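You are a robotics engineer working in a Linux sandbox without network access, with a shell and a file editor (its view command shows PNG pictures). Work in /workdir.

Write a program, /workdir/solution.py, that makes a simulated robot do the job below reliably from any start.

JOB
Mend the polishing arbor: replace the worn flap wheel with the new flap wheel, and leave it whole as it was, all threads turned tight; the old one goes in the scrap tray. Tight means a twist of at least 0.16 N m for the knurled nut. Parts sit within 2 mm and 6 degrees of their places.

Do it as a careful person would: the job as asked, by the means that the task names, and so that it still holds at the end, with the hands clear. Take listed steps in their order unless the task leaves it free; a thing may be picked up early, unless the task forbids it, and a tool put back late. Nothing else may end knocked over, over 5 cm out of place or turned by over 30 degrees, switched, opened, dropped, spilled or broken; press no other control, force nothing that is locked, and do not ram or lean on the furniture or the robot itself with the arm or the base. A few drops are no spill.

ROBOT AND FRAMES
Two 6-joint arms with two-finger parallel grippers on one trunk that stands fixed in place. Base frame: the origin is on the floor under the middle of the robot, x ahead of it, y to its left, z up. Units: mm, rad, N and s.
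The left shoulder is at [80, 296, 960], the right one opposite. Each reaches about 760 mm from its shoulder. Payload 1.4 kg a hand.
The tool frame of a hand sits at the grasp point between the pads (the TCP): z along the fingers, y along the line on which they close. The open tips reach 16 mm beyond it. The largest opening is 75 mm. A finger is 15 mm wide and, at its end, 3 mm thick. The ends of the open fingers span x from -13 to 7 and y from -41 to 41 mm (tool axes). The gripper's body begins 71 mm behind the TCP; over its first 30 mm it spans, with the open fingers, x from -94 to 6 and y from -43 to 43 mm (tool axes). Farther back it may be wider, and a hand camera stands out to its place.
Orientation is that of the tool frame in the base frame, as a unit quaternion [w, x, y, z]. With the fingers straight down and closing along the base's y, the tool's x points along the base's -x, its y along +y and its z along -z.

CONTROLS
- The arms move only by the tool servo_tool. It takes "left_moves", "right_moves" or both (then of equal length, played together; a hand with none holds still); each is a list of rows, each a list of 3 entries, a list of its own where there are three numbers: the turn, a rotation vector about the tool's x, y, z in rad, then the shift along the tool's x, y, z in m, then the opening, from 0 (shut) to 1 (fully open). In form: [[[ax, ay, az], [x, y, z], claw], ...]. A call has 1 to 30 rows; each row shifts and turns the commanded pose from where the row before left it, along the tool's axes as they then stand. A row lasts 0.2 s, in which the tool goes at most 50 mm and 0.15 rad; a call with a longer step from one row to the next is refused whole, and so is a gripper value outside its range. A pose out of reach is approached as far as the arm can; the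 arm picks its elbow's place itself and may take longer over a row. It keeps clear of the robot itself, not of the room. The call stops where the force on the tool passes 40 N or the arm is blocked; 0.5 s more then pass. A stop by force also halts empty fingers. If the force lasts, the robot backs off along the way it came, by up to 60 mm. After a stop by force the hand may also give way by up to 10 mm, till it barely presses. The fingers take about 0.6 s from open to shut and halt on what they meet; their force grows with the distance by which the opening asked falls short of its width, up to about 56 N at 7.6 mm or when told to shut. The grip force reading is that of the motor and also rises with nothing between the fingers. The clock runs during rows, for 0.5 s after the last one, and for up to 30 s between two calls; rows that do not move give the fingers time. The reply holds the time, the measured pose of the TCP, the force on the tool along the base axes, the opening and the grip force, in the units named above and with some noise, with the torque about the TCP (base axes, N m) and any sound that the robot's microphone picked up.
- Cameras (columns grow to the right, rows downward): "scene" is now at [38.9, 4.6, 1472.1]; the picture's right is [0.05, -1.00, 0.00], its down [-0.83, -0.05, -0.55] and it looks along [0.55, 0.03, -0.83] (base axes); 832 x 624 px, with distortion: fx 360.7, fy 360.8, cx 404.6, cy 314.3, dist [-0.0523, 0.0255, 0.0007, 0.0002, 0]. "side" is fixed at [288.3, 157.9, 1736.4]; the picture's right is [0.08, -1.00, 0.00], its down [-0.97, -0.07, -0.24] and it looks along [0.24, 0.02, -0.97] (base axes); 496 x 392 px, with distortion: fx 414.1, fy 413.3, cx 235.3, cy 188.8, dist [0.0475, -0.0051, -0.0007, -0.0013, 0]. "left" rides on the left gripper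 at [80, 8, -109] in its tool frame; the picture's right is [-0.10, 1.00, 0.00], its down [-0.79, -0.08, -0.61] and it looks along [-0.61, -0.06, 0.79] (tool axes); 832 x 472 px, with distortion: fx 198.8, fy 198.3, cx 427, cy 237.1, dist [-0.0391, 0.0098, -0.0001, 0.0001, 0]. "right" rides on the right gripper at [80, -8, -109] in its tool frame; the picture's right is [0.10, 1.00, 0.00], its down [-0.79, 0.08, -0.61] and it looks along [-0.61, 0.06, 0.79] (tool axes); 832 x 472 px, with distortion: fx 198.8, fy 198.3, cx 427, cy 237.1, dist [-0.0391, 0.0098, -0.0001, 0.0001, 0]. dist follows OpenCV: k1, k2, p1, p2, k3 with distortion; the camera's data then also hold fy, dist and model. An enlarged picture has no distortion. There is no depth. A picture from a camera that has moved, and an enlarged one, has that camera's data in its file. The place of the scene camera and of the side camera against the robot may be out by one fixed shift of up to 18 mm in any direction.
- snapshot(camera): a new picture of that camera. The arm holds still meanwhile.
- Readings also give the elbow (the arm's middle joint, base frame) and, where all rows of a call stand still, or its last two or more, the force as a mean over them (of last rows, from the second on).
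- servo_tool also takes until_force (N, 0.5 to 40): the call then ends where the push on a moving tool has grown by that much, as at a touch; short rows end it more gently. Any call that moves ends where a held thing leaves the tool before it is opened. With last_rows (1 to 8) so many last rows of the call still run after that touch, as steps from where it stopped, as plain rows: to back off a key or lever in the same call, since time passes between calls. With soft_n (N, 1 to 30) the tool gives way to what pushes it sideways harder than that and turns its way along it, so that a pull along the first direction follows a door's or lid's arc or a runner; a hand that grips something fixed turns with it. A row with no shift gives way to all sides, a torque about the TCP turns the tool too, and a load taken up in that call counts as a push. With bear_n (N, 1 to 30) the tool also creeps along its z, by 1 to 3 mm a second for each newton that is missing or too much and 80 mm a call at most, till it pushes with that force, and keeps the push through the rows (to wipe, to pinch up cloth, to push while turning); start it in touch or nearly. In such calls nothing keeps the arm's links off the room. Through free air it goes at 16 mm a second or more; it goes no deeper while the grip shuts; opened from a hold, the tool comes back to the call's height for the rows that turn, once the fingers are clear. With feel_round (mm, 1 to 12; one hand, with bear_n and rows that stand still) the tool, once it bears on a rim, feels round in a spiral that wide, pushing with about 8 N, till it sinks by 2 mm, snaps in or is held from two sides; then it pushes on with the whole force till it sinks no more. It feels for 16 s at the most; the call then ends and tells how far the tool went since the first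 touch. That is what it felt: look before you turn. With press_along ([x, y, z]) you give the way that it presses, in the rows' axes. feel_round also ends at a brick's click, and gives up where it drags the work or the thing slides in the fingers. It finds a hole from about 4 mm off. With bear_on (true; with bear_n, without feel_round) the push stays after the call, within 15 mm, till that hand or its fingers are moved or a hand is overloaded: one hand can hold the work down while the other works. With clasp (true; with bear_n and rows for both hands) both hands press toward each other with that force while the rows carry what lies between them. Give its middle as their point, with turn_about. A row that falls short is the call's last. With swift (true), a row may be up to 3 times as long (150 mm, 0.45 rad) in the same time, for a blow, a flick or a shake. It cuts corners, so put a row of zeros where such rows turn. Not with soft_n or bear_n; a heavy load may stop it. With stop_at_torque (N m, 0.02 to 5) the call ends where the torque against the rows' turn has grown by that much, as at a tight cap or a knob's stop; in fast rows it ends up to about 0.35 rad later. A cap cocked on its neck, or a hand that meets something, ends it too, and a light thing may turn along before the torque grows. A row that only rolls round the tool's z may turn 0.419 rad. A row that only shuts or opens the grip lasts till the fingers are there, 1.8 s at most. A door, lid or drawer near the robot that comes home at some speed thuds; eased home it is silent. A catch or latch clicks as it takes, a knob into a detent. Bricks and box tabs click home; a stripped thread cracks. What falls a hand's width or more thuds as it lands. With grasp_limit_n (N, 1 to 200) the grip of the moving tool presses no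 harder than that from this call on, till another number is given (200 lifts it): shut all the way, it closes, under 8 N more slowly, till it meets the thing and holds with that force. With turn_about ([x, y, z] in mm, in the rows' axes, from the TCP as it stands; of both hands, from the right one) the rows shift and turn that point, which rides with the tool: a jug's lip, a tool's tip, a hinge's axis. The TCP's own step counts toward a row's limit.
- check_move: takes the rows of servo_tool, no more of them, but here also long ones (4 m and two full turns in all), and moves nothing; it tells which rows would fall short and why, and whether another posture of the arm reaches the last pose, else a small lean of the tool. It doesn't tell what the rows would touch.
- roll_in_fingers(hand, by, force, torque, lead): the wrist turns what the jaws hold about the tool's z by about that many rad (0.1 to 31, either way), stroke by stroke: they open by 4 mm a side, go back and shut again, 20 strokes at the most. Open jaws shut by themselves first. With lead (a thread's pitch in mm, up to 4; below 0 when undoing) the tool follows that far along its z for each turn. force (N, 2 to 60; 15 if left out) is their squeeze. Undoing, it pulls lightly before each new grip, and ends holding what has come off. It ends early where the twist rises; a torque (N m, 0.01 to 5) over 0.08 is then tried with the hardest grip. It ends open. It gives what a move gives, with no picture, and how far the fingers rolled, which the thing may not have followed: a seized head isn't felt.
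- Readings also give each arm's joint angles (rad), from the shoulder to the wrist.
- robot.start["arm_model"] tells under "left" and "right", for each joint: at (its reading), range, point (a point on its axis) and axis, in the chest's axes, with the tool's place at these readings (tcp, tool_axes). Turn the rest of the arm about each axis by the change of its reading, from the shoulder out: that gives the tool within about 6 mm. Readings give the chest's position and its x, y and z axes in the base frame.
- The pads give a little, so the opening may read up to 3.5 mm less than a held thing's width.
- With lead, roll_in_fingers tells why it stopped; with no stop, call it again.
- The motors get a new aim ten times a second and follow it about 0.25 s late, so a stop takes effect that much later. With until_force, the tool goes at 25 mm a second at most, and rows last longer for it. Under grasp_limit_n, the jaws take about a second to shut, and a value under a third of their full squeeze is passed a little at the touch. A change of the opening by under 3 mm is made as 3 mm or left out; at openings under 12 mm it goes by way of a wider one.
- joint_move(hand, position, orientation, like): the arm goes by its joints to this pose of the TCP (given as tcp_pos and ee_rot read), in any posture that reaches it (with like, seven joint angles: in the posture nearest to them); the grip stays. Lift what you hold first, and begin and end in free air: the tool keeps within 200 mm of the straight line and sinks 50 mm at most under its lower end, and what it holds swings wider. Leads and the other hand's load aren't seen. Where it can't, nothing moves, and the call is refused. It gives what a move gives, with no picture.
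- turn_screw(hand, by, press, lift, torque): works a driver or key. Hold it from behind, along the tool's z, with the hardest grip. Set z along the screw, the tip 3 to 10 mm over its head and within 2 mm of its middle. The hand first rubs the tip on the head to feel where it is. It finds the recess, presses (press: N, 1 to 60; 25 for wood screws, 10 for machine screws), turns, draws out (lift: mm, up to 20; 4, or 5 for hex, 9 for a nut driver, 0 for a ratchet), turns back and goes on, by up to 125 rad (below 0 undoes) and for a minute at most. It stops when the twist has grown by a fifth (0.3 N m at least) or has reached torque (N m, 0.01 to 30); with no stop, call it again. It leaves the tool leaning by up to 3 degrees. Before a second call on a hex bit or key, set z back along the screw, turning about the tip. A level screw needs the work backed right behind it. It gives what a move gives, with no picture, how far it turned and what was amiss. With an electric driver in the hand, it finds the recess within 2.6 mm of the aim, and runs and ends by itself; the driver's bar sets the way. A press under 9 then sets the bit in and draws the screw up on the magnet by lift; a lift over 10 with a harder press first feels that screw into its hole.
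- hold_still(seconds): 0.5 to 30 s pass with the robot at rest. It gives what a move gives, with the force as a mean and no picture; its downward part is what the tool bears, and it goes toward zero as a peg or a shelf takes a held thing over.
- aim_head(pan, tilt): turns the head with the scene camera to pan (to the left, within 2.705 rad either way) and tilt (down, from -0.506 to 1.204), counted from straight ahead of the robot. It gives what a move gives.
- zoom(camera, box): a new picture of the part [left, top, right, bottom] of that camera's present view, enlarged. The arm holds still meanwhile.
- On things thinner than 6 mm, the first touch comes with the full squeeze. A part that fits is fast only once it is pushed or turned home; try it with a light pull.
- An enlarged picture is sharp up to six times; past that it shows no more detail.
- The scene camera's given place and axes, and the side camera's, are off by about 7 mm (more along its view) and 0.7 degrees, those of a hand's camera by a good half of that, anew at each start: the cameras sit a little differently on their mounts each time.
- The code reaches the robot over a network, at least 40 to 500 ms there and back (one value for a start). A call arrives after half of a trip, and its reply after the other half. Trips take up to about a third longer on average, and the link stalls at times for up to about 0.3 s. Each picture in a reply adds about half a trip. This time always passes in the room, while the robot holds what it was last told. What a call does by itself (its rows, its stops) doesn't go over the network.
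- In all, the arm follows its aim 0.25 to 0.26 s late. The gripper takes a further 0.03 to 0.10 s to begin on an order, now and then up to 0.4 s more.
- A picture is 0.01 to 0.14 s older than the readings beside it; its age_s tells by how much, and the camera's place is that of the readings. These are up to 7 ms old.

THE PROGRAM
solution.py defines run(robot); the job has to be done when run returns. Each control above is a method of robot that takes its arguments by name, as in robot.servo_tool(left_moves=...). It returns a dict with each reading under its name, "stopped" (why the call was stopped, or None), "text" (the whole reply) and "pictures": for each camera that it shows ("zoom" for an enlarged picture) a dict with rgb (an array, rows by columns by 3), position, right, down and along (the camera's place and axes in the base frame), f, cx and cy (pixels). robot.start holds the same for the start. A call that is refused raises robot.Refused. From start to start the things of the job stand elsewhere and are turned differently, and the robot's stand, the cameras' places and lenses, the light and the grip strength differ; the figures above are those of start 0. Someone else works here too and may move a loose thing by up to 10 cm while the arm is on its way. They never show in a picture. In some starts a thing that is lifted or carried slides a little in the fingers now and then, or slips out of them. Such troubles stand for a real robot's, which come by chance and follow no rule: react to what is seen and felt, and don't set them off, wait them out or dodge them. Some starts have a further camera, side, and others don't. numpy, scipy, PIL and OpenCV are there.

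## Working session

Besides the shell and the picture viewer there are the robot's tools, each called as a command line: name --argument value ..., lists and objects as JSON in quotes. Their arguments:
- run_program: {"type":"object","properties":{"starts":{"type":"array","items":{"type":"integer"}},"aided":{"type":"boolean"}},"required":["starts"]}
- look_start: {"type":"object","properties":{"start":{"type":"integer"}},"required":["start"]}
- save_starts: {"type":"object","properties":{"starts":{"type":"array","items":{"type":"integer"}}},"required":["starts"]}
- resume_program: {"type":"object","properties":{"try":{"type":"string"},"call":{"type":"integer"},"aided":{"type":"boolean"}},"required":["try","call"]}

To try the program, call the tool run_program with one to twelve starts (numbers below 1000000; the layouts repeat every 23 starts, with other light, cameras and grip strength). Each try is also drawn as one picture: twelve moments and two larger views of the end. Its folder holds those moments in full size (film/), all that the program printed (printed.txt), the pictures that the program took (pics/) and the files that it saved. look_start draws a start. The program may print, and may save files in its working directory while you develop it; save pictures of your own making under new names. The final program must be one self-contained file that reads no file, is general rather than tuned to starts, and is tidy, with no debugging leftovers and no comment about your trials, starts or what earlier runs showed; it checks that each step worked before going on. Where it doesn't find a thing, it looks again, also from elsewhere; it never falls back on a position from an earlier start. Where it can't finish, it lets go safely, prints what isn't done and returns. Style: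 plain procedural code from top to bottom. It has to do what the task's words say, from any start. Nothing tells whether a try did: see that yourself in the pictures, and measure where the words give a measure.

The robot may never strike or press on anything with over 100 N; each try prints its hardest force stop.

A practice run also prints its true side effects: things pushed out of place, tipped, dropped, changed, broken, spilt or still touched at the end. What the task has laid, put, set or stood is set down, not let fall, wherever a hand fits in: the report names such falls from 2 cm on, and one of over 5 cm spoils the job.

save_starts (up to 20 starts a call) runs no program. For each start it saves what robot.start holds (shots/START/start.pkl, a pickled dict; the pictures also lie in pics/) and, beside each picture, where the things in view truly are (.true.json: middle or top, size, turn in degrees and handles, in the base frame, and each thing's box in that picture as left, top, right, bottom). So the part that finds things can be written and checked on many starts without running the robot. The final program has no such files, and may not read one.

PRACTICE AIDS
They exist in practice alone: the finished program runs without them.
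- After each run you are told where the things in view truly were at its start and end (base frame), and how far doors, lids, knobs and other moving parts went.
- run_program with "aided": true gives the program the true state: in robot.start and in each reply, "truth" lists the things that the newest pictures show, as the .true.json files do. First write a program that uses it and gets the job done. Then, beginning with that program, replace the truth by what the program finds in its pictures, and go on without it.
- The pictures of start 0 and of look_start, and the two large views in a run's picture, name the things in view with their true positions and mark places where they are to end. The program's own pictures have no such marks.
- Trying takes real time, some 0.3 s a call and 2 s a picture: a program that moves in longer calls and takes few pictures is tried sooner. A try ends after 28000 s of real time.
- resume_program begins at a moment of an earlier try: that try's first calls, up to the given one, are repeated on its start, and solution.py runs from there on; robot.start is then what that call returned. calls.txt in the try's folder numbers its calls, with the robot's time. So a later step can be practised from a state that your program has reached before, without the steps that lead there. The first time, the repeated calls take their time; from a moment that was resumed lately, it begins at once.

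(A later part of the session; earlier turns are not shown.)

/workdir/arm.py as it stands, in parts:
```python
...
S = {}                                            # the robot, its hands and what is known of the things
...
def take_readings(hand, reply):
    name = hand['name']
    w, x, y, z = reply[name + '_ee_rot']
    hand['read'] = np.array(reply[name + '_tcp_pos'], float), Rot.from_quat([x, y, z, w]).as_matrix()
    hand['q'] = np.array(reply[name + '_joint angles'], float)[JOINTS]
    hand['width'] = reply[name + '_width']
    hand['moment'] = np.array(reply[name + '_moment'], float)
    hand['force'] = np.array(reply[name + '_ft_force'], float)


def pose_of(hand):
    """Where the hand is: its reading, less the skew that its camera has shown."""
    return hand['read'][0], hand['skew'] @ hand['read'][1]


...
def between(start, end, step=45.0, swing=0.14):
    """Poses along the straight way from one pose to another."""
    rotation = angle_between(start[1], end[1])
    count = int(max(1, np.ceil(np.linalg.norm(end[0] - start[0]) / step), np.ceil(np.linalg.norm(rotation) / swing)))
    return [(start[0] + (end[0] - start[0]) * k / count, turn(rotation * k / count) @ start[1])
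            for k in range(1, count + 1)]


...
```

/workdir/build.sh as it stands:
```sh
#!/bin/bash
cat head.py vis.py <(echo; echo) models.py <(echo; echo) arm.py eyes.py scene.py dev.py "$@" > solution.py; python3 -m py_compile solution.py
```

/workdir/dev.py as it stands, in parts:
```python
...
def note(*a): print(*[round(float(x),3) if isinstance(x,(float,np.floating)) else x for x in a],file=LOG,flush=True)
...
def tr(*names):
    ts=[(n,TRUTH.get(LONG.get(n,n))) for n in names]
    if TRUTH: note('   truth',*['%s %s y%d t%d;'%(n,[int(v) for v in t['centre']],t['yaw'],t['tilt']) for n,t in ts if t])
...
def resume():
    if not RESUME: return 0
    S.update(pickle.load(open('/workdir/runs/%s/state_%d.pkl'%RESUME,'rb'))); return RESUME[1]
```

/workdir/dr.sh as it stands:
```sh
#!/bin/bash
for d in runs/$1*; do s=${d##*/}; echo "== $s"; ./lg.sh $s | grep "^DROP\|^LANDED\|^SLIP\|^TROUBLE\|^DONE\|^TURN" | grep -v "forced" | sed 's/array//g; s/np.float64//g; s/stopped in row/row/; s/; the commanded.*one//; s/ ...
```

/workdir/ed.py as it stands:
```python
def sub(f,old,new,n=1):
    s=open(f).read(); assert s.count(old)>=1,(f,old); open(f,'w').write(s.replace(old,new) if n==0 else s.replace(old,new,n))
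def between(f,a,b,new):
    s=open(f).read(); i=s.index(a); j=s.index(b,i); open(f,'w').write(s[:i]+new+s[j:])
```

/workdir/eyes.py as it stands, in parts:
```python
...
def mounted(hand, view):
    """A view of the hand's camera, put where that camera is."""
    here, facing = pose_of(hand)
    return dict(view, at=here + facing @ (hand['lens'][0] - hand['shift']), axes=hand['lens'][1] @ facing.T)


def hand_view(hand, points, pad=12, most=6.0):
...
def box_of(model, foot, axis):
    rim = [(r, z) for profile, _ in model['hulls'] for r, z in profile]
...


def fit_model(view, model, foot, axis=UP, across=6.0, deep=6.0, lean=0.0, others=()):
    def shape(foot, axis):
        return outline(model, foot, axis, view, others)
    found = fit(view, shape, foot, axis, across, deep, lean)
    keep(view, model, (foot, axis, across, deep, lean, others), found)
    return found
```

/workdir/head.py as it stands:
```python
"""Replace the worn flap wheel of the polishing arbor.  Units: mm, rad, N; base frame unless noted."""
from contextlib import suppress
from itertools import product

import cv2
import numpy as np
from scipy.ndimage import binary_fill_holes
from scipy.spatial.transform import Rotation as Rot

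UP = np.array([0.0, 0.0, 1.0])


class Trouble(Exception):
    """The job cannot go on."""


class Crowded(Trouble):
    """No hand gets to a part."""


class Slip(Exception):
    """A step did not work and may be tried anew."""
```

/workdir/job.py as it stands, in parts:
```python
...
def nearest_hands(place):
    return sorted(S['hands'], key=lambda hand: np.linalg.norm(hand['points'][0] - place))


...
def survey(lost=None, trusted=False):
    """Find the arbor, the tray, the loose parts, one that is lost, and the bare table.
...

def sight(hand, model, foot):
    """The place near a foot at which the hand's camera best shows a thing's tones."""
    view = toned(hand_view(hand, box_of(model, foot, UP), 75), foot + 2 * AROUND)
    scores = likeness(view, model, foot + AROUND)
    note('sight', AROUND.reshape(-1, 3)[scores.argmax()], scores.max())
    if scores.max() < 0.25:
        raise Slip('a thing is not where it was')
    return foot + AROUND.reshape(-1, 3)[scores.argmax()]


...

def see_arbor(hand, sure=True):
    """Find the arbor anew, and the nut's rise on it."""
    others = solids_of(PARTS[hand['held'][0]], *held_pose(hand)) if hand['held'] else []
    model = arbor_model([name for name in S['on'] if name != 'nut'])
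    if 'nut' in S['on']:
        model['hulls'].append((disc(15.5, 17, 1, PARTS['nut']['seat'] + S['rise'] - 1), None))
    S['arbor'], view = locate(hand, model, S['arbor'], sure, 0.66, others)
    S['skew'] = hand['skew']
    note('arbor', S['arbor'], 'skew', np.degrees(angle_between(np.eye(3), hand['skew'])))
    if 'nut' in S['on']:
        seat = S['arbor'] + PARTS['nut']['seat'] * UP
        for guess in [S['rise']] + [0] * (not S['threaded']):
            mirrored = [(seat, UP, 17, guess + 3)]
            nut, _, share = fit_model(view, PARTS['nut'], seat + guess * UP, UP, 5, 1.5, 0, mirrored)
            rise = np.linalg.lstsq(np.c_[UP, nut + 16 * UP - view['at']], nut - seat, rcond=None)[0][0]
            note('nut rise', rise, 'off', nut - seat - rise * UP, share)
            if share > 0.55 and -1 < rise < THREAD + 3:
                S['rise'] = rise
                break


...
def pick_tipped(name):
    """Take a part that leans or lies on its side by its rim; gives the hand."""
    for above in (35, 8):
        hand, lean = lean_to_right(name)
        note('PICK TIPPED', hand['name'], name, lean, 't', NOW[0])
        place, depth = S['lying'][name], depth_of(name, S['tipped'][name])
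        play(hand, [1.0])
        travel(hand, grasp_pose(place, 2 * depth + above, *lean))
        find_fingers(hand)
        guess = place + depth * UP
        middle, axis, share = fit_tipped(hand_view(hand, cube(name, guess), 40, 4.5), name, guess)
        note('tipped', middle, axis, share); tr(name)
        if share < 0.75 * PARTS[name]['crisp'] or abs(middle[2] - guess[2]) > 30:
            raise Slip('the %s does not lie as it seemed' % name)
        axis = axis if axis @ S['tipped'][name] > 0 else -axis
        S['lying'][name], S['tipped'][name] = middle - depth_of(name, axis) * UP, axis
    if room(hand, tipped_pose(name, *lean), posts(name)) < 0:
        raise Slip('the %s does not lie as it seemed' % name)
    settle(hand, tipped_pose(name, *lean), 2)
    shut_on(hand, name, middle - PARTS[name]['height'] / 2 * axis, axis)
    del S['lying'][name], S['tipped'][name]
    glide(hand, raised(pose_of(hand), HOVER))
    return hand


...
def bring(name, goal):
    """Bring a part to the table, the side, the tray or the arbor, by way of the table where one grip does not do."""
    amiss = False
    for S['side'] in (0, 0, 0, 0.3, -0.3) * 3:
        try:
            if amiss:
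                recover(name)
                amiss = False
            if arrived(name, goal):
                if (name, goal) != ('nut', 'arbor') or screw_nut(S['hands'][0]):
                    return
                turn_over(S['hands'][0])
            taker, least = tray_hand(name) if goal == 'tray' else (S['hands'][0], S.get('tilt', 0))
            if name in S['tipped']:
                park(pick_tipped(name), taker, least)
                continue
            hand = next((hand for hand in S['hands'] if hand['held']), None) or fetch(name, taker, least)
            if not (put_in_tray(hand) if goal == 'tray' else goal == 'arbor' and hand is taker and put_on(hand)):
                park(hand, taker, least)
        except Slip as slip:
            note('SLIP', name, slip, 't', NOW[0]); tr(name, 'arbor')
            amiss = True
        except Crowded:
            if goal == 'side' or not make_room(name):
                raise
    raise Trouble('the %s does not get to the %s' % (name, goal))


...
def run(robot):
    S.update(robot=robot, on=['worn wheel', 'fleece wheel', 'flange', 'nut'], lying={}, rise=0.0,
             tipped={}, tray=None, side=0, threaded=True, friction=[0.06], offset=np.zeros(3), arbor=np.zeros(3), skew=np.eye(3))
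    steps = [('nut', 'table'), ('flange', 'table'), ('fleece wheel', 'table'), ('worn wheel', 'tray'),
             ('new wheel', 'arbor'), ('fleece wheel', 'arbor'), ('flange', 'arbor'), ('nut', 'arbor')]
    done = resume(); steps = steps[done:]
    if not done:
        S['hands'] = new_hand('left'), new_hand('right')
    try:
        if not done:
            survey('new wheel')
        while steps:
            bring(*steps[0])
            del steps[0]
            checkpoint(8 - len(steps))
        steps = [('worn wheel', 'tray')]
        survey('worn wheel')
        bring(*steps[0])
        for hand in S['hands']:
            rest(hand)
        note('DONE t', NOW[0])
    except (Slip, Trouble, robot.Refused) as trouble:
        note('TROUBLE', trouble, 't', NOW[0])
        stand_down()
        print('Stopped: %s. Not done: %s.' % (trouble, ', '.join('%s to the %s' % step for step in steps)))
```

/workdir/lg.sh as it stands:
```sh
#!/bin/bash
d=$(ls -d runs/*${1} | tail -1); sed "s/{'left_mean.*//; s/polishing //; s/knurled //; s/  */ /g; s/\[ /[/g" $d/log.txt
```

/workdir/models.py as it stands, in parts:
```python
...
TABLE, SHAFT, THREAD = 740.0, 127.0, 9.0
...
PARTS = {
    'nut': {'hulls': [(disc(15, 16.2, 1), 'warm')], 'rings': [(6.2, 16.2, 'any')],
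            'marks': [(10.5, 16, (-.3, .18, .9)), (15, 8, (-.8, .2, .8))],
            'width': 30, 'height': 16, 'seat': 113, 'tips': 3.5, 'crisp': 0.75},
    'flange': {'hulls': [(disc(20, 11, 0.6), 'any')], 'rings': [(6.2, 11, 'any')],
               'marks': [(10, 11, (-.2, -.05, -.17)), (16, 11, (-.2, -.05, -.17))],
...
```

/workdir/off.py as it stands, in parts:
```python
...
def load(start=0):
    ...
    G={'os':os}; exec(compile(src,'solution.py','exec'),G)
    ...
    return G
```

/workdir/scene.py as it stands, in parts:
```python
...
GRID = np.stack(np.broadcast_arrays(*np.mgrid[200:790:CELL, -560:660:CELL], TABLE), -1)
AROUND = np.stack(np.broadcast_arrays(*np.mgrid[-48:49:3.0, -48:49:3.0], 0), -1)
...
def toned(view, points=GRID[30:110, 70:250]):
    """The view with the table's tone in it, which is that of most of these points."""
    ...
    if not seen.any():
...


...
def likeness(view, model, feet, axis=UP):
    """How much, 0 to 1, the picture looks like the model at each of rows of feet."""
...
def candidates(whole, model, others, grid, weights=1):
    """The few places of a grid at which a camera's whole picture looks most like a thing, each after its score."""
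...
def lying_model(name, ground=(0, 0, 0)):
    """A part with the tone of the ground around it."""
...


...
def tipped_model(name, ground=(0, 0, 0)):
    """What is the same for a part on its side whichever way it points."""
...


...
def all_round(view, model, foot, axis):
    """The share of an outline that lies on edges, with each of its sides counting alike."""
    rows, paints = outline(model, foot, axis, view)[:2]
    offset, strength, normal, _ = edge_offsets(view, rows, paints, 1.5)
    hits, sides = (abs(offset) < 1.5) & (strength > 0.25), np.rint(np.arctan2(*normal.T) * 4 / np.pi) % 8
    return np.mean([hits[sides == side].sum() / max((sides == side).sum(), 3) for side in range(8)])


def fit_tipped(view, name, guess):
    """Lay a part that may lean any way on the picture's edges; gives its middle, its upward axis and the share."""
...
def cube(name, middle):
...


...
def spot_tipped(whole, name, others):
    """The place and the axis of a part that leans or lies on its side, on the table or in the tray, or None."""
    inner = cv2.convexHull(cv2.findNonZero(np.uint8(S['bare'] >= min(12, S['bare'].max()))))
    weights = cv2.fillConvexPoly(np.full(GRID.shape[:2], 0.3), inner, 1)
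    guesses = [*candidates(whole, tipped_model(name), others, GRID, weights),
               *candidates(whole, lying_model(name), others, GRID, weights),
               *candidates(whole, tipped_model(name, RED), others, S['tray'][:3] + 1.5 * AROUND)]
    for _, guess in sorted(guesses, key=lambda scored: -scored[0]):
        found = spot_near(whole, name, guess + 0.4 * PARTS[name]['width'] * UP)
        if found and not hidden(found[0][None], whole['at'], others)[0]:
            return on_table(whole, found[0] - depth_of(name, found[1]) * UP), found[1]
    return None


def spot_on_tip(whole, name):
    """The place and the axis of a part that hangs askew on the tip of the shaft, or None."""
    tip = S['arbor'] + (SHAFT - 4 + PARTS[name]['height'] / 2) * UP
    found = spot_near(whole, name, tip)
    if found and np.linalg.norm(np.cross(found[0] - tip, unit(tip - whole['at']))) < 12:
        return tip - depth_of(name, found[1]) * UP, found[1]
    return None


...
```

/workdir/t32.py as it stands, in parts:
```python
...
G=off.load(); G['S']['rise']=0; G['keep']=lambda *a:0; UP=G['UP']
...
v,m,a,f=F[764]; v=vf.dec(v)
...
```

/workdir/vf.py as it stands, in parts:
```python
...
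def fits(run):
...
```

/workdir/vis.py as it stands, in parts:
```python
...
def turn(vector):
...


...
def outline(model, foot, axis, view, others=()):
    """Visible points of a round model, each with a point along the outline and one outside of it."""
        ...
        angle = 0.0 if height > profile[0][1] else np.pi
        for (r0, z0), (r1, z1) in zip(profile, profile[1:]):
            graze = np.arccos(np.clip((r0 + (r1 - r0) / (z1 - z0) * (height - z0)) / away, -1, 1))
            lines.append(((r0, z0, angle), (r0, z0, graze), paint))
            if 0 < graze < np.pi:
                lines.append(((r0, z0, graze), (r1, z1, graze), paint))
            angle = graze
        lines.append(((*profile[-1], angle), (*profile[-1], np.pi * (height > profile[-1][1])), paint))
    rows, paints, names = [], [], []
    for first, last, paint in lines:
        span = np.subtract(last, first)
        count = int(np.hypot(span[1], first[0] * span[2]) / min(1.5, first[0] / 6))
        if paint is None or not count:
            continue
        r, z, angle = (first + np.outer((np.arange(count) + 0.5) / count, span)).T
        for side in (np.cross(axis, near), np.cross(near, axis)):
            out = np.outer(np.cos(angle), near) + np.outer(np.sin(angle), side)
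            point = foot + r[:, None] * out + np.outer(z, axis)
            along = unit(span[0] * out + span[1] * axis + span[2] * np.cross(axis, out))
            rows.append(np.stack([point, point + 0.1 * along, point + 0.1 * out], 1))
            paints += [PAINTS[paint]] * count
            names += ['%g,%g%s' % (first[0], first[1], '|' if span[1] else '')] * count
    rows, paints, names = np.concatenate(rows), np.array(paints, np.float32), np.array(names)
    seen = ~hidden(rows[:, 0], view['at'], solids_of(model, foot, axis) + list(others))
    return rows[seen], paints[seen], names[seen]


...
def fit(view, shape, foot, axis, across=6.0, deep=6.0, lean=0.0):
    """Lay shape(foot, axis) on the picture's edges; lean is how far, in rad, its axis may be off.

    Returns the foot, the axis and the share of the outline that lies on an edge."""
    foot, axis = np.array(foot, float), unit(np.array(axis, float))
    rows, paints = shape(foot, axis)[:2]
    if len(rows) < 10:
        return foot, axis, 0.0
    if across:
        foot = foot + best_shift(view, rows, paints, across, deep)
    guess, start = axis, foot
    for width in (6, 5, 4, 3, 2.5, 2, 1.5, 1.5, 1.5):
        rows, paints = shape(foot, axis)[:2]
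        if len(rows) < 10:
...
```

View /workdir/v/a.png

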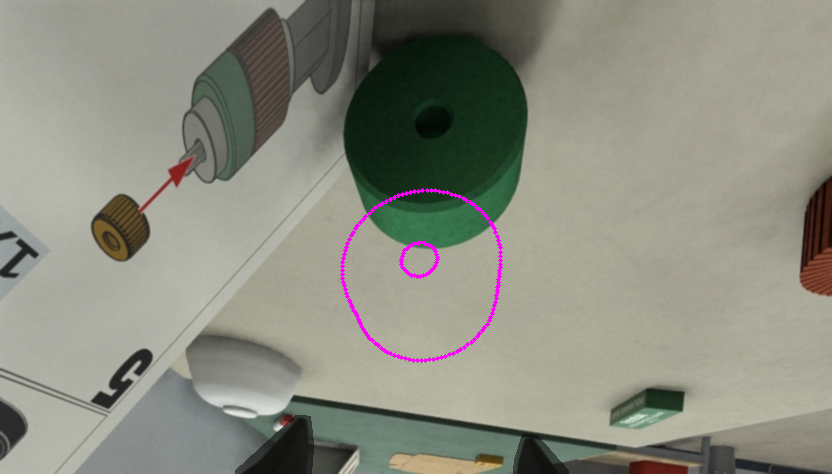

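```bash
cd /workdir && cat >> t32.py <<'E'
for g in ([660,-110,750],[650,-120,745]):
    r=G['fit_tipped'](v,'fleece wheel',np.array(g,float)); print(r)
print(v['axes'],v['centre'])
E
python3 t32.py | tail -8; ./lg.sh 034_start302 | grep "^tipped\|PICK TIPPED" | head -8;  ./lg.sh 034_start302 | grep "^arbor" | head -3; ./lg.sh 034_start302 | grep -A1 "^tipped" | grep truth | sort | uniq -c; for r in 034_start304 034_start310 034_start303 034_start306; do ./lg.sh $r | grep -A1 "^tipped\|PICK TIPPED" | grep -v "^ \. \|^--" | head -6 | cut -c1-120; done
```

```text
853 [690. -65. 695.] [0.15 0.2  0.97] [690. -64. 695.] [0.13 0.2  0.97] 0.35
854 [692. -63. 694.] [0. 0. 1.] [690. -68. 694.] [ 0.06 -0.09  0.99] 0.34
[ 587.88 -202.28  864.89] 414.2 (474, 832, 3)
(array([ 658.25, -106.17,  737.65]), array([-0.48, -0.87,  0.09]), np.float64(0.9052871148459384))
(array([ 658.12, -106.37,  737.93]), array([-0.47, -0.88,  0.08]), np.float64(0.8953488372093024))
[[-0.81  0.58 -0.06]
 [ 0.03  0.14  0.99]
 [ 0.58  0.81 -0.13]] [418.2 490.5]
PICK TIPPED right fleece wheel (np.float64(0.8918266261755616), 0.8) t 541.5
tipped [692.37 -63.36 703.53] [0.58 0.7 0.41] 0.359
PICK TIPPED right fleece wheel (np.float64(0.8915384029153774), 0.8) t 636.0
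tipped [680.81 -70.41 703.73] [0.49 0.78 0.38] 0.345
PICK TIPPED right fleece wheel (np.float64(0.891625737401339), 0.8) t 728.5
tipped [680.32 -78.5 705.14] [0.02 -0.09 1. ] 0.36
PICK TIPPED right fleece wheel (np.float64(0.8916781061251702), 0.8) t 820.2
tipped [679.72 -75.1 710.51] [0.46 0.81 0.36] 0.381
arbor [411.81 71.63 734.89] skew [-0.8 -3.68 0. ]
arbor [412.26 70.64 738.33] skew [-1.61 -2.99 0.03]
arbor [412.9 72.66 736.17] skew [-0.78 -3.72 -0. ]
     14  truth fleece wheel [678, -101, 768] y151 t90;
PICK TIPPED left nut (np.float64(-1.4562504426036709), 0.8) t 394.7
tipped [606.51 107.5 756.57] [0.42 0.91 0.01] 0.862
 truth nut [606, 109, 755] y-26 t90;
PICK TIPPED left nut (np.float64(-1.4585017891275547), 0.8) t 414.7
tipped [606.94 108.24 757.4 ] [0.46 0.89 0.02] 0.851
 truth nut [606, 109, 755] y-26 t90;
PICK TIPPED right fleece wheel (np.float64(1.4372763573916834), 0.68) t 604.7
tipped [478.73 -152.86 771.16] [0.13 0.99 0.02] 0.674
 truth fleece wheel [477, -158, 768] y173 t90;
PICK TIPPED right fleece wheel (np.float64(1.4578356224599374), 0.56) t 618.5
tipped [478.37 -152.09 771.13] [0.12 0.99 0.01] 0.724
 truth fleece wheel [477, -158, 768] y173 t90;
PICK TIPPED right worn wheel (np.float64(-0.10216088861023892), 0.68) t 514.4
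tipped [538.92 -151.26 763.66] [-1. 0.04 0.02] 0.647
 truth worn wheel [538, -151, 768] y-93 t90;
PICK TIPPED right worn wheel (np.float64(0.02088301263824599), 0.68) t 529.1
tipped [540.09 -152.76 764.04] [-1. 0.05 0.06] 0.683
 truth worn wheel [538, -151, 768] y-93 t90;
PICK TIPPED left new wheel (np.float64(-0.45163099561576), 0.44) t 544.5
tipped [439.99 177.8 766.72] [0.28 -0.15 0.95] 0.934
 truth new wheel [440, 181, 764] y-24 t20;
PICK TIPPED left new wheel (np.float64(-0.310896136948206), 0.44) t 566.2
tipped [438.62 178.37 767.03] [0.28 -0.15 0.95] 0.919
 truth new wheel [440, 181, 764] y-24 t20;
```

```bash
cd /workdir && cat > t33.py <<'E'
import numpy as np,off,vf,cv2,json,glob
G=off.load(); UP=G['UP']
F=vf.fits('034_start302')
v,m,a,f=F[764]; v=vf.dec(v)
print(G['project'](v,np.array([[550,21,740.],[550,21,770],[578,21,755],[678,-101,768]])))
for p in sorted(glob.glob('runs/034_start302/pics/32[5-9]*.json')): print(p,open(p).read()[:420].replace('\n','').replace('  ',''))
E
python3 t33.py; ls runs/034_start302/pics/32[5-9]*
```

```text
[[815.97 266.56]
 [820.63 333.92]
 [733.55 317.91]
 [391.56 264.64]]
runs/034_start302/pics/325_zoom.json {"position": [29.2, 36.5, 1470.6], "right": [0.4368, -0.8996, 0.0], "down": [-0.7576, -0.3678, -0.5392], "along": [0.4851, 0.2355, -0.8422], "f": 1949.4, "cx": -524.6, "cy": 417.6, "age_s": 0.084}
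runs/034_start302/pics/326_zoom.json {"position": [29.2, 36.5, 1470.6], "right": [0.4368, -0.8996, 0.0], "down": [-0.7576, -0.3678, -0.5392], "along": [0.4851, 0.2355, -0.8422], "f": 1978.6, "cx": 272.5, "cy": 680.3, "age_s": 0.107}
runs/034_start302/pics/327_zoom.json {"position": [29.2, 36.5, 1470.6], "right": [0.4368, -0.8996, 0.0], "down": [-0.7576, -0.3678, -0.5392], "along": [0.4851, 0.2355, -0.8422], "f": 1955.2, "cx": -425.5, "cy": -18.8, "age_s": 0.104}
runs/034_start302/pics/328_zoom.json {"position": [29.2, 36.5, 1470.6], "right": [0.4368, -0.8996, 0.0], "down": [-0.7576, -0.3678, -0.5392], "along": [0.4851, 0.2355, -0.8422], "f": 1957.5, "cx": -408.2, "cy": 52.6, "age_s": 0.091}
runs/034_start302/pics/329_zoom.json {"position": [29.2, 36.5, 1470.6], "right": [0.4368, -0.8996, 0.0], "down": [-0.7576, -0.3678, -0.5392], "along": [0.4851, 0.2355, -0.8422], "f": 1936.8, "cx": -480.1, "cy": 25.6, "age_s": 0.088}
runs/034_start302/pics/325_zoom.json
runs/034_start302/pics/325_zoom.png
runs/034_start302/pics/326_zoom.json
runs/034_start302/pics/326_zoom.png
runs/034_start302/pics/327_zoom.json
runs/034_start302/pics/327_zoom.png
runs/034_start302/pics/328_zoom.json
runs/034_start302/pics/328_zoom.png
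runs/034_start302/pics/329_zoom.json
runs/034_start302/pics/329_zoom.png
```

```bash
cd /workdir && mkdir -p bak34 && cp head.py vis.py models.py arm.py eyes.py scene.py job.py bak34/ && python3 - <<'E'
from ed import *
between('job.py','def sight(hand','def see_arbor','''def guesses(hand, model, foot, sure):
    """Places at which to look for a thing that should be near a foot, each with whether it should be right there."""
    if sure:
        yield foot, True
    view = toned(hand_view(hand, box_of(model, foot, UP), 75), foot + 2 * AROUND)
    scores = likeness(view, model, foot + AROUND)
    note('sight', AROUND.reshape(-1, 3)[scores.argmax()], scores.max())
    if scores.max() > 0.25:
        yield foot + AROUND.reshape(-1, 3)[scores.argmax()], False
        yield foot, False


def locate(hand, model, foot, sure, enough, others=()):
    """Find an upright thing near a place, and from its lean the hand's skew; gives its foot and the view."""
    here, facing = pose_of(hand)
    half = model['hulls'][-1][0][-1][1] / 2
    fits = [(foot, UP, 0.0, None)]
    for guess, near in guesses(hand, model, foot, sure):
        view = hand_view(hand, box_of(model, guess, UP), 28 if near else 38, 4.5)
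        for lean in ([0, 0, 0], [0, 0.06, 0], [0, -0.06, 0], [0, 0, 0.07], [0, 0, -0.07]):
            axis = turn(facing @ lean) @ UP
            found = fit_model(view, model, guess + half * (UP - axis), axis, *((6, 6) if near else (10, 16)), 0.08, others)
            fits.append((*fit_model(view, model, *found[:2], 0, 4, 0.08, others), view))
            if fits[-1][2] > enough:
                break
        if fits[-1][2] > enough:
            break
    foot, axis, share, view = max(fits, key=lambda found: found[2])
    if share < 0.85 * enough or axis[2] < 0.98 or abs(foot[2] - TABLE) > 28:
        raise Slip('a thing is not where it was')
    fix = turn(np.cross(axis, UP))
    hand['skew'] = fix @ hand['skew']
    return here + fix @ (foot - here), mounted(hand, view)


''')
between('job.py','        guess = place + depth * UP\n','        axis = axis if axis @ S','''        for guess, _ in guesses(hand, tipped_model(name), place, True):
            guess = guess + depth * UP
            middle, axis, share = fit_tipped(hand_view(hand, cube(name, guess), 40, 4.5), name, guess)
            note('tipped', middle, axis, share); tr(name)
            if share > 0.75 * PARTS[name]['crisp'] and abs(middle[2] - guess[2]) < 40:
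                break
        else:
            raise Slip('the %s does not lie as it seemed' % name)
''')
sub('scene.py',"    if found and np.linalg.norm(np.cross(found[0] - tip,","    if found and found[1][2] < 0.985 and np.linalg.norm(np.cross(found[0] - tip,")
sub('scene.py','guesses = [*candidates','places = [*candidates')
sub('scene.py','''               *candidates(whole, lying_model(name), others, GRID, weights),
               *candidates(whole, tipped''','''              *candidates(whole, lying_model(name), others, GRID, weights),
              *candidates(whole, tipped''')
sub('scene.py','in sorted(guesses, key','in sorted(places, key')
E
./build.sh job.py; for r in 034_start303 034_start305 034_start306 034_start309 034_start310; do echo == $r; ./lg.sh $r | grep -v '^ \. \|candidate\|^spot\|^tray' | awk '/LANDED flange/{n++; f=1} f' | awk '/fit#/{if($NF>m)m=$NF; next} {if(m) print "  best",m; m=0; print}' | grep -B6 -m1 "^SLIP flange" | cut -c1-130; done
```

```text
== 034_start303
  best 0.864
arbor [415.7 176.89 735.43] skew [-0.89 -3.38 -0. ]
  best 0.947
held flange [3.1 0.21 17.62] [-0.42 -0.01 -0.91] 0.947
 left [3.59 -2.05 3.81] [-0.45 -1.13 -0.01] sag [-1.21 -0.16 -0.49]
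DROP flange [412.2 177.14 863.48] arbor [415.7 176.89 735.43]
SLIP flange forced t 918.8
== 034_start305
arbor [518.57 40.45 736.63] skew [0.41 -1.45 -0.01]
  best 0.951
held flange [4.53 0.05 20.48] [-0.56 -0.01 -0.83] 0.951
 left [5.63 -1.73 -9.13] [-0.25 -0.99 0.04] sag [-1.85 1.24 -1.64]
 left [2.83 -0.83 2.17] [-0.36 -0.84 0.1 ] sag [-3.83 1.83 -3.15]
DROP flange [516.29 40. 868.01] arbor [518.57 40.45 736.63]
SLIP flange forced t 866.8
== 034_start306
  best 0.905
arbor [480.91 86.54 743.71] skew [2.62 0.33 -0. ]
  best 0.927
held flange [0.24 0.17 19.37] [-0.41 -0. -0.91] 0.927
 left [2.17 1.24 -4.69] [-0.62 -0.21 0.03] sag [0. 0. 0.]
DROP flange [479.21 88.03 872.49] arbor [480.91 86.54 743.71]
SLIP flange forced t 731.3
== 034_start309
LANDED flange (array([434., 94., 752.]), 20) found (array([436.51, 92.78, 740. ]), None)
PICK left flange (np.float64(-1.2031281663398252), 0.61) t 570.3
sight [45. -36. 0.] 0.448
  best 0.3
sight [42. -33. 0.] 0.455
  best 0.375
SLIP flange a thing is not where it was t 581.0
== 034_start310
held flange [5.31 0.02 16.5 ] [-0.56 -0.02 -0.83] 0.949
 truth flange [326, 163, 796] y-100 t180;
PUT ON flange t 745.4
  best 0.96
held flange [5.05 0.01 16.95] [-0.56 -0.01 -0.83] 0.96
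DROP flange [354.46 137.65 900.79] arbor [390.81 116.21 750.91]
SLIP flange forced t 748.9
```

```bash
cd /workdir && ./build.sh job.py exp10.py
```

```text
(no output)
```

run_program --starts '[300,302,308]' --aided true

```text
start 300: the program ran to its end; ended at 1365 s after 740 calls; force stops 0; side effects: none; picture: runs/035_start300/film.png
truly, at the start (base frame, mm): polishing arbor middle [423.0, 26.0, 804.0], turned -60.0 degrees; new flap wheel middle [448.0, 157.0, 755.0], turned -41.0 degrees; fleece wheel middle [423.0, 26.0, 832.0], turned -60.0 degrees; arbor flange middle [423.0, 26.0, 847.0], turned -60.0 degrees; knurled nut middle [423.0, 26.0, 861.0], turned -60.0 degrees; worn flap wheel middle [423.0, 26.0, 807.0], turned -60.0 degrees; scrap tray top [598.0, -124.0, 744.0], turned -45.0 degrees; leaflet middle [575.0, 290.0, 873.0], turned -41.0 degrees; scrap tray middle [598.0, -124.0, 757.0], turned -45.0 degrees
truly, at the end (base frame, mm): polishing arbor middle [379.0, 15.0, 804.0], turned 54.0 degrees; new flap wheel middle [380.0, 14.0, 807.0], turned -55.0 degrees; fleece wheel middle [380.0, 15.0, 832.0], turned 67.0 degrees; arbor flange middle [380.0, 15.0, 847.0], turned 62.0 degrees; knurled nut middle [149.0, -80.0, 54.0], turned 31.0 degrees; worn flap wheel middle [599.0, -118.0, 759.0], turned 48.0 degrees; scrap tray top [598.0, -124.0, 744.0], turned -45.0 degrees; dust mask middle [315.0, 682.0, 772.0], turned -25.0 degrees
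Stopped: not found: nut. Not done: nut to the arbor.

start 302: the program ran to its end; ended at 998 s after 599 calls; force stops 0; side effects: none; picture: runs/035_start302/film.png
truly, at the start (base frame, mm): polishing arbor middle [411.0, 62.0, 804.0], turned -125.0 degrees; new flap wheel middle [550.0, 21.0, 755.0], turned -49.0 degrees; fleece wheel middle [411.0, 62.0, 832.0], turned -125.0 degrees; arbor flange middle [411.0, 62.0, 847.0], turned -125.0 degrees; knurled nut middle [411.0, 62.0, 861.0], turned -125.0 degrees; worn flap wheel middle [411.0, 62.0, 807.0], turned -125.0 degrees; scrap tray top [476.0, -125.0, 744.0], turned -46.0 degrees; scrap tray middle [476.0, -125.0, 757.0], turned -46.0 degrees; small flap wheel middle [138.0, -364.0, 750.0], turned -148.0 degrees
truly, at the end (base frame, mm): polishing arbor middle [411.0, 62.0, 804.0], turned -128.0 degrees; new flap wheel middle [412.0, 61.0, 807.0], turned -48.0 degrees; fleece wheel middle [412.0, 61.0, 832.0], turned -117.0 degrees; arbor flange middle [412.0, 61.0, 847.0], turned -110.0 degrees; knurled nut middle [411.0, 62.0, 861.0], turned -10.0 degrees; worn flap wheel middle [479.0, -119.0, 759.0], turned 125.0 degrees; scrap tray top [476.0, -125.0, 744.0], turned -46.0 degrees; small flap wheel middle [138.0, -364.0, 750.0], turned -148.0 degrees

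start 308: the program ran to its end; ended at 859 s after 416 calls; force stops 0; side effects: arbor flaps on the floor; picture: runs/035_start308/film.png
truly, at the start (base frame, mm): polishing arbor middle [524.0, 196.0, 804.0], turned -78.0 degrees; new flap wheel middle [663.0, 216.0, 755.0], turned -91.0 degrees; fleece wheel middle [524.0, 196.0, 832.0], turned -78.0 degrees; arbor flange middle [524.0, 196.0, 847.0], turned -78.0 degrees; knurled nut middle [524.0, 196.0, 861.0], turned -78.0 degrees; worn flap wheel middle [524.0, 196.0, 807.0], turned -78.0 degrees; scrap tray top [585.0, -160.0, 744.0], turned -90.0 degrees; scrap tray middle [585.0, -160.0, 757.0], turned -90.0 degrees; polishing compound bar middle [525.0, 530.0, 750.0], turned -79.0 degrees
truly, at the end (base frame, mm): polishing arbor middle [525.0, 196.0, 804.0], turned -78.0 degrees; new flap wheel middle [228.0, 335.0, 15.0], turned -56.0 degrees; fleece wheel middle [573.0, 362.0, 750.0], turned -58.0 degrees; arbor flange middle [462.0, 40.0, 745.0], turned -98.0 degrees; knurled nut middle [478.0, 328.0, 748.0], turned 58.0 degrees; worn flap wheel middle [597.0, -159.0, 759.0], turned -119.0 degrees; scrap tray top [585.0, -160.0, 744.0], turned -90.0 degrees; polishing compound bar middle [525.0, 530.0, 750.0], turned -79.0 degrees
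Stopped: not found: new wheel. Not done: new wheel to the arbor, fleece wheel to the arbor, flange to the arbor, nut to the arbor.
```

```bash
cd /workdir && ./build.sh job.py && ./dr.sh 035
```

```text
== 035_start300
DROP nut 416 21 883 ->   423 27 870 0 found on
SLIP nut the nut does not lift
DROP flange 327 220 781 ->   324 225 745 0 found 322 217 740 None
DROP fleece 341 13 902 ->   253 32 750 0 found 248 25 740 None
DROP new 371 6.67 886 ->   379 15 807 0 found on
DROP fleece 373 3.48 880 ->   380 15 832 0 found on
DROP flange 370 7.23 875 ->   298 88 745 180 found 294 81 740 None
DROP nut 360 33 898 ->   149 -80 54 0 found 532 385 740 0.6 0.66 0.44
SLIP nut the nut does not lie as it seemed
TROUBLE not found: nut
== 035_start302
DROP nut 509 207 734 ->   511 205 748 0 found 511 212 740 None
DROP flange 281 -62 779 ->   272 -77 745 0 found 274 -64 740 None
DROP fleece 412 71 864 ->   411 62 832 0 found on
DROP worn 414 68 855 ->   411 62 807 0 found on
DROP new 413 72 869 ->   411 62 807 0 found on
DROP fleece 413 71 871  ->   411 62 832 0 found on
DROP nut 412 71 869 ->   411 61 870 0 found on
DONE
== 035_start308
DROP fleece 573 363 737 ->   573 362 750 0 found 575 367 740 None
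DROP worn 529 196 899 ->   524 197 807 0 found on
DROP new 521 199 866 ->   228 335 15 180 found None None
TROUBLE not found: new
```

```bash
cd /workdir && ./lg.sh 035_start300 | grep "truth.*arbor\|^TAKE\|^SLIP\|^DROP\|^CHECK\|^nut rise\|^SURVEY" | awk '/^nut rise/{r=$3; next} /truth/{ $1=""; print $0, "rise", r; next} {print}' | cut -c1-110 | head -60
```

```text
SURVEY [425.69 28.47 740. ] [604. -122. 740. -78.] {'new wheel': array([452.96, 159.72, 740. ])} {} ['worn whe
 nut [423, 27, 862] y59 t0; arbor [423, 27, 804] y-57 t0; rise 1.0
 nut [422, 27, 862] y179 t0; arbor [422, 27, 804] y-57 t0; rise 1.351
 nut [422, 27, 863] y-61 t0; arbor [422, 27, 804] y-57 t0; rise 1.914
 nut [422, 27, 863] y59 t0; arbor [422, 27, 804] y-57 t0; rise 2.456
 nut [422, 27, 864] y179 t0; arbor [422, 27, 804] y-57 t0; rise 2.992
 nut [422, 27, 864] y-60 t0; arbor [422, 27, 804] y-57 t0; rise 3.494
 nut [422, 27, 865] y60 t0; arbor [422, 27, 804] y-57 t0; rise 3.904
 nut [422, 27, 865] y-180 t0; arbor [422, 27, 804] y-57 t0; rise 4.417
 nut [422, 27, 866] y-60 t0; arbor [422, 27, 804] y-57 t0; rise 4.9
 nut [422, 27, 866] y60 t0; arbor [422, 27, 804] y-57 t0; rise 5.402
 nut [423, 27, 867] y-180 t0; arbor [423, 27, 804] y-57 t0; rise 5.912
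 nut [422, 27, 867] y-60 t0; arbor [423, 27, 804] y-57 t0; rise 6.388
 nut [422, 27, 868] y60 t0; arbor [423, 27, 804] y-57 t0; rise 6.782
 nut [423, 27, 868] y-180 t0; arbor [423, 27, 804] y-57 t0; rise 7.276
 nut [423, 27, 869] y-59 t0; arbor [423, 27, 804] y-57 t0; rise 7.764
 nut [423, 27, 869] y61 t0; arbor [423, 27, 804] y-57 t0; rise 8.188
 nut [423, 27, 870] y-178 t0; arbor [423, 27, 804] y-57 t0; rise 8.687
 nut [423, 27, 870] y-58 t0; arbor [423, 27, 804] y-57 t0; rise 9.452
 nut [423, 27, 871] y62 t1; arbor [423, 27, 804] y-57 t0; rise 9.838
 nut [422, 27, 871] y-177 t1; arbor [423, 27, 804] y-57 t0; rise 9.976
SURVEY [420.08 20.16 740. ] [596. -132. 740. 236.] {'new wheel': array([447.12, 150.25, 740. ])} {} ['worn whe
TAKE nut t 273.0
 nut [421, 28, 878] y-177 t1; arbor [423, 27, 804] y-57 t0; rise 9.381
DROP nut [416.62 21.78 883.95] arbor [418.44 18.22 747.94]
SLIP nut forced t 301.1
 nut [423, 27, 870] y-177 t0; arbor [423, 27, 804] y-57 t0; rise 9.381
SURVEY [419.99 20.29 740. ] [596. -132. 740. 236.] {'new wheel': array([447.12, 150.25, 740. ])} {} ['worn whe
TAKE nut t 307.8
 nut [417, 31, 870] y-177 t0; arbor [417, 31, 804] y-52 t0; rise 2.647
SLIP nut the nut does not lift t 345.6
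 nut [417, 31, 870] y-177 t0; arbor [417, 31, 804] y-52 t0; rise 2.647
SURVEY [414.04 24.12 740. ] [596. -132. 740. 236.] {'new wheel': array([447.12, 150.26, 740. ])} {} ['worn whe
 nut [407, 27, 870] y-60 t0; arbor [407, 27, 804] y58 t0; rise 9.668
 nut [401, 22, 870] y58 t0; arbor [401, 22, 804] y176 t0; rise 10.193
 nut [394, 18, 870] y176 t0; arbor [394, 18, 804] y-66 t0; rise 10.23
 nut [386, 10, 870] y-65 t0; arbor [386, 10, 804] y52 t0; rise 9.895
SURVEY [382.1 1.36 740. ] [596. -134. 740. -78.] {'new wheel': array([446.02, 148.68, 740. ])} {} ['worn wheel
TAKE nut t 446.4
 nut [384, 11, 879] y-65 t1; arbor [380, 15, 804] y54 t0; rise 9.365
 nut [386, 10, 889] y-65 t1; arbor [380, 15, 804] y54 t0; rise 9.365
CHECKPOINT 1 t 483.2
TAKE flange t 483.2
 flange [379, 16, 854] y54 t1; arbor [380, 15, 804] y54 t0; rise 9.365
 flange [378, 16, 883] y54 t1; arbor [380, 15, 804] y54 t0; rise 9.365
DROP flange [327.64 220.63 781.21] arbor [373.07 5.26 748.13]
SLIP flange forced t 504.3
 flange [324, 225, 745] y81 t0; arbor [380, 15, 804] y54 t0; rise 9.365
SURVEY [375.53 7.12 740. ] [596. -134. 740. -78.] {'new wheel': array([446.02, 148.69, 740. ]), 'nut': array([
CHECKPOINT 2 t 511.1
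TAKE fleece wheel t 511.1
 fleece wheel [380, 15, 842] y55 t0; arbor [380, 15, 804] y54 t0; rise 9.365
 fleece wheel [379, 16, 891] y54 t0; arbor [380, 15, 804] y54 t0; rise 9.365
DROP fleece wheel [341.11 13.37 902.23] arbor [373.63 5.86 747.63]
SLIP fleece wheel forced t 543.6
 fleece wheel [253, 32, 750] y-19 t0; arbor [380, 15, 804] y54 t0; rise 9.365
SURVEY [375.44 7.19 740. ] [596. -134. 740. -78.] {'new wheel': array([446.02, 148.69, 740. ]), 'nut': array([
CHECKPOINT 3 t 551.0
TAKE worn wheel t 551.0
 worn wheel [379, 15, 815] y54 t0; arbor [379, 15, 804] y54 t0; rise 9.365
```

```bash
cd /workdir && ./lg.sh 035_start300 | awk '/TAKE nut t 307/{f=1} f' | awk '/SLIP/{print; exit} {print}' | cut -c1-150 | tail -32; cat > t34.sh <<'E'
for d in runs/03[1245]_start*; do s=${d##*/}; ./lg.sh $s | grep "^nut rise" | awk -v s=$s '{n++; if($NF<0.55)b++; if($NF<0.7)c++} END{printf "%s:%d/%d/%d ",substr(s,1,3) substr(s,10),b,c,n}'; done; echo
E
bash t34.sh
```

```text
nut rise 9.923 off [1.12 -1.12 -1.02] 0.425
 fit#114 [417.95 18.5 860.46] -> [419.84 17.01 861.44] [-0. 0.] 0.39
nut rise 2.647 off [1.88 -1.48 -1.67] 0.39
 . 329.2 l [414.3 23.3 886.6] lag [0.2 -1.3 6.8] [-0.6 -0.3 -0.2] w 74.8 F [0.6 -0.3 1.3] M [0.05 0.1 0.05] 
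 left [0.63 -2.45 2.44] [-0.21 -0.38 -0.11] sag [0. 0. 0.]
 . 332.2 l [414.6 21.8 887. ] lag [-0.3 1. -2.1] [0.2 0.1 -0. ] w 74.8 F [1. -1. -0.3] M [0.06 0.01 0. ] 
 left [0.33 -0.95 2.04] [-0.15 -0.14 0.02] sag [-0.23 0.67 -1.43]
 . 335.3 l [414. 21.9 887.7] lag [-1.2 1.7 -2.8] [0.4 0.4 -0. ] w 74.8 F [-3.4 2.2 -1.7] M [0.02 -0.04 0. ] 
 left [0.93 -1.05 1.34] [-0.37 -0.45 -0.02] sag [-0.88 1.4 -2.37]
 . 338.3 l [415.3 20. 890.2] lag [-0.5 0.6 -1.2] [0.1 0.3 -0.1] w 74.8 F [-1.6 1.3 0.7] M [-0.03 -0.02 -0.01] 
 left [-0.37 0.85 -1.16] [-0.08 -0.29 0.05] sag [-0.62 0.81 -1.56]
 . 340.2 l [415.5 20.6 890.3] lag [-0.3 1.2 -1.1] [0.3 0.1 -0. ] w 29.0 F [0.1 0.9 1.4] M [-0.19 0.11 0. ] 
 fit#115 [418.08 18.66 868.99] -> [417.75 18.88 871.05] [-0.01 0.09] 0.622
 fit#116 [417.75 18.88 871.05] -> [417.72 18.9 871.07] [-0. 0.1] 0.622
 fit#117 [415.88 20.37 868.75] -> [419.25 17.32 868.02] [5.62 -4.32] 0.5
 fit#118 [419.25 17.32 868.02] -> [419.18 17.37 868.08] [5.63 -4.25] 0.5
 fit#119 [420.24 16.98 869.59] -> [416.89 19.77 873. ] [-3.72 3.09] 0.512
 fit#120 [416.89 19.77 873. ] -> [416.66 19.84 873.09] [-3.36 3.18] 0.525
 fit#121 [413.67 22.09 868.88] -> [418.6 17.62 867.7 ] [8.59 -6.48] 0.437
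 fit#122 [418.6 17.62 867.7 ] -> [419. 17.46 868.09] [6.16 -4.59] 0.524
 fit#123 [422.32 15.36 870.54] -> [425.16 14.09 867.88] [-12.61 8.97] 0.429
 fit#124 [425.16 14.09 867.88] -> [425.49 13.97 867.76] [-13.45 8.87] 0.47
 fit#125 [411.33 23.9 869.42] -> [415.66 24.11 860.12] [18.29 -16.71] 0.343
 fit#126 [415.66 24.11 860.12] -> [416.21 24.02 859.83] [17.68 -18.51] 0.353
 fit#127 [424.43 13.72 871.93] -> [428.61 9.68 864.97] [-18.46 14.48] 0.393
 fit#128 [428.61 9.68 864.97] -> [429.07 9.5 864.96] [-19.61 14.54] 0.372
held nut [5.58 -0.03 18.62] [-0.42 0. -0.91] 0.622
 . 342.8 l [410.2 24.7 891.2] lag [-7.9 6.4 -19. ] [1.7 2.2 0.1] w 29.0 F [-2.5 2.9 -6.7] M [-0.19 -0.15 0.01] 
 truth nut [417, 31, 870] y-177 t0; arbor [417, 31, 804] y-52 t0;
 . 344.0 l [409.5 24.4 890.1] lag [-1.3 0.5 -2.7] [-0. 0.2 -0.2] w 29.0 F [-1.9 1.3 -1.9] M [-0.04 -0.01 0. ] 
 . 345.6 l [409.3 25. 890.9] lag [-1.5 1.1 -1.9] [0.1 0.3 -0.1] w 74.8 F [-1.6 2.2 -1.5] M [-0.01 -0.06 -0.02] 
SLIP nut the nut does not lift t 345.6
031200:0/0/49 031201:0/0/49 031202:14/22/50 031203:16/19/48 031204:0/3/49 031205:0/0/49 031206:0/0/48 031207:1/13/48 031208:5/6/27 031209:0/0/49 031210:0/0/50 031211:0/0/49 032208:10/12/52 032211:0/0/48 032212:0/0/25 032213:0/12/60 032214:9/18/25 032215:21/27/63 032216:0/0/49 032217:0/0/48 032218:0/0/49 032219:0/0/49 032220:0/0/48 032221:1/16/48 034300:6/7/27 034301:9/9/65 034302:0/0/37 034303:0/0/53 034304:0/0/25 034305:0/0/77 034306:6/21/50 034307:11/26/33 034308:0/0/25 034309:0/0/48 034310:1/1/57 034311:0/0/49 035300:6/12/40 035302:0/0/48 035308:0/0/25 
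```

```bash
cd /workdir && python3 - <<'E'
from ed import *
sub('vis.py',"    rows, paints, names = [], [], []\n","    rows, paints = [], []\n")
sub('vis.py',"            names += ['%g,%g%s' % (first[0], first[1], '|' if span[1] else '')] * count\n","")
sub('vis.py',"    rows, paints, names = np.concatenate(rows), np.array(paints, np.float32), np.array(names)\n","    rows, paints = np.concatenate(rows), np.array(paints, np.float32)\n")
sub('vis.py',"return rows[seen], paints[seen], names[seen]","return rows[seen], paints[seen]")
sub('vis.py',"shape(foot, axis)[:2]","shape(foot, axis)",0)
sub('scene.py',"outline(model, foot, axis, view)[:2]","outline(model, foot, axis, view)")
E
cat > mkfinal.py <<'E'
import re,sys,ast
parts=[open(f).read().strip('\n') for f in 'head.py vis.py models.py arm.py eyes.py scene.py job.py'.split()]
out=[]
for line in '\n\n\n'.join(parts).split('\n'):
    if re.match(r"\s*(note|trace|keep|tr|checkpoint)\(",line) or "hand['force']" in line or 'resume()' in line: continue
    out.append(line)
s='\n'.join(out)+'\n'
def rep(a,b):
    global s
    assert s.count(a)==1,a
    s=s.replace(a,b)
rep("    if not done:\n        S['hands']","    S['hands']")
rep("        if not done:\n            survey('new wheel')","        survey('new wheel')")
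rep("    found = fit(view, shape, foot, axis, across, deep, lean)\n    return found","    return fit(view, shape, foot, axis, across, deep, lean)")
rep("except Slip as slip:","except Slip:")
ast.parse(s)
open('final.py','w').write(s)
for i,l in enumerate(s.split('\n'),1):
    if len(l)>120 or re.search(r'\b(note|trace|keep|tr|NOW|TRUTH|truth)\b',l): print(i,len(l),l)
print(s.count('\n'),'lines')
E
python3 mkfinal.py; grep -n "^S\b\|^[A-Z_, ]* = " final.py | cut -c1-100
```

```text
247 122     'new wheel': {'hulls': [([(27.7, 0.9), (27.7, 29.1)], 'dark')], 'rings': [(17.5, 29.5, 'light'), (5.1, 29.3, 'dark')],
255 122     model = {key: [(r, z + lift, look) for part, lift in parts for r, z, look in part[key]] for key in ('rings', 'marks')}
540 121     return np.log(cv2.remap(view['rgb'], pixels[..., 0], pixels[..., 1], cv2.INTER_LINEAR) + 6) @ TONES.T - view['table']
837 121         options += [(abs(swing - S['side']) + 0.26 * rank + 0.2 * crowded, yaw, tilt) for rank, tilt in enumerate(tilts)]
1035 123             found = fit_model(view, model, guess + half * (UP - axis), axis, *((6, 6) if near else (10, 16)), 0.08, others)
1522 129              tipped={}, tray=None, side=0, threaded=True, friction=[0.06], offset=np.zeros(3), arbor=np.zeros(3), skew=np.eye(3))
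1538 lines
10:UP = np.array([0.0, 0.0, 1.0])
28:PAINTS = {'dark': (-.33, -.34, -.33), 'light': (.2, .8, 0), 'green': (-1, 1, 0), 'warm': (.7, 0, 
228:TABLE, SHAFT, THREAD = 740.0, 127.0, 9.0
229:TIGHT = 0.25        # N m beyond the wrist's friction
230:TRAY, RED = np.array([75.0, 65.0, 35.0]), (-.8, .82, .42)
231:BODY = {'hulls': [(disc(36, 11.2, 1), 'dark'), ([(15, 12), (15, 45)], None), (disc(20, 6.8, 0.5,
234:PARTS = {
263:JOINTS = [0, 1, 3, 4, 5, 6]
264:PLAY = np.array([4.5, 14, 12, 8, 5, 5]) * 1e-3      # how far friction lets each joint trail its
265:STIFFNESS = np.array([80, 80, 80, 10, 10, 10.0])  # N m / rad
266:S = {}                                            # the robot, its hands and what is known of th
466:FINGER = np.array([[-14.5, 37.5, 2], [-3.9, 37.5, 14], [6.6, 37.5, 13.9], [6.9, 40.3, 13.4], [6.
531:TONES = np.array([[1 / 3, 1 / 3, 1 / 3], [1, -1, 0], [.5, .5, -1]], np.float32)
532:CELL = 4.0
533:GRID = np.stack(np.broadcast_arrays(*np.mgrid[200:790:CELL, -560:660:CELL], TABLE), -1)
534:AROUND = np.stack(np.broadcast_arrays(*np.mgrid[-48:49:3.0, -48:49:3.0], 0), -1)
749:BALLS = np.array([[0, 40, 8, 9], [0, -40, 8, 9], [-12, 42, -18, 16], [-12, -42, -18, 16],
754:TILTS = (0.44, 0.52, 0.61, 0.7, 0.78, 0.87, 0.95)
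755:BACKWARD = -0.62    # the least tilt at which the gripper's body clears the table
756:FORWARD = 0.87      # the greatest tilt at which the camera does
757:SWINGS = np.arange(-15, 16) * 0.14
758:HOVER = 52.0
759:BODY_FRONT = 264.0  # the least x at which the robot's body leaves room for a wrist
```

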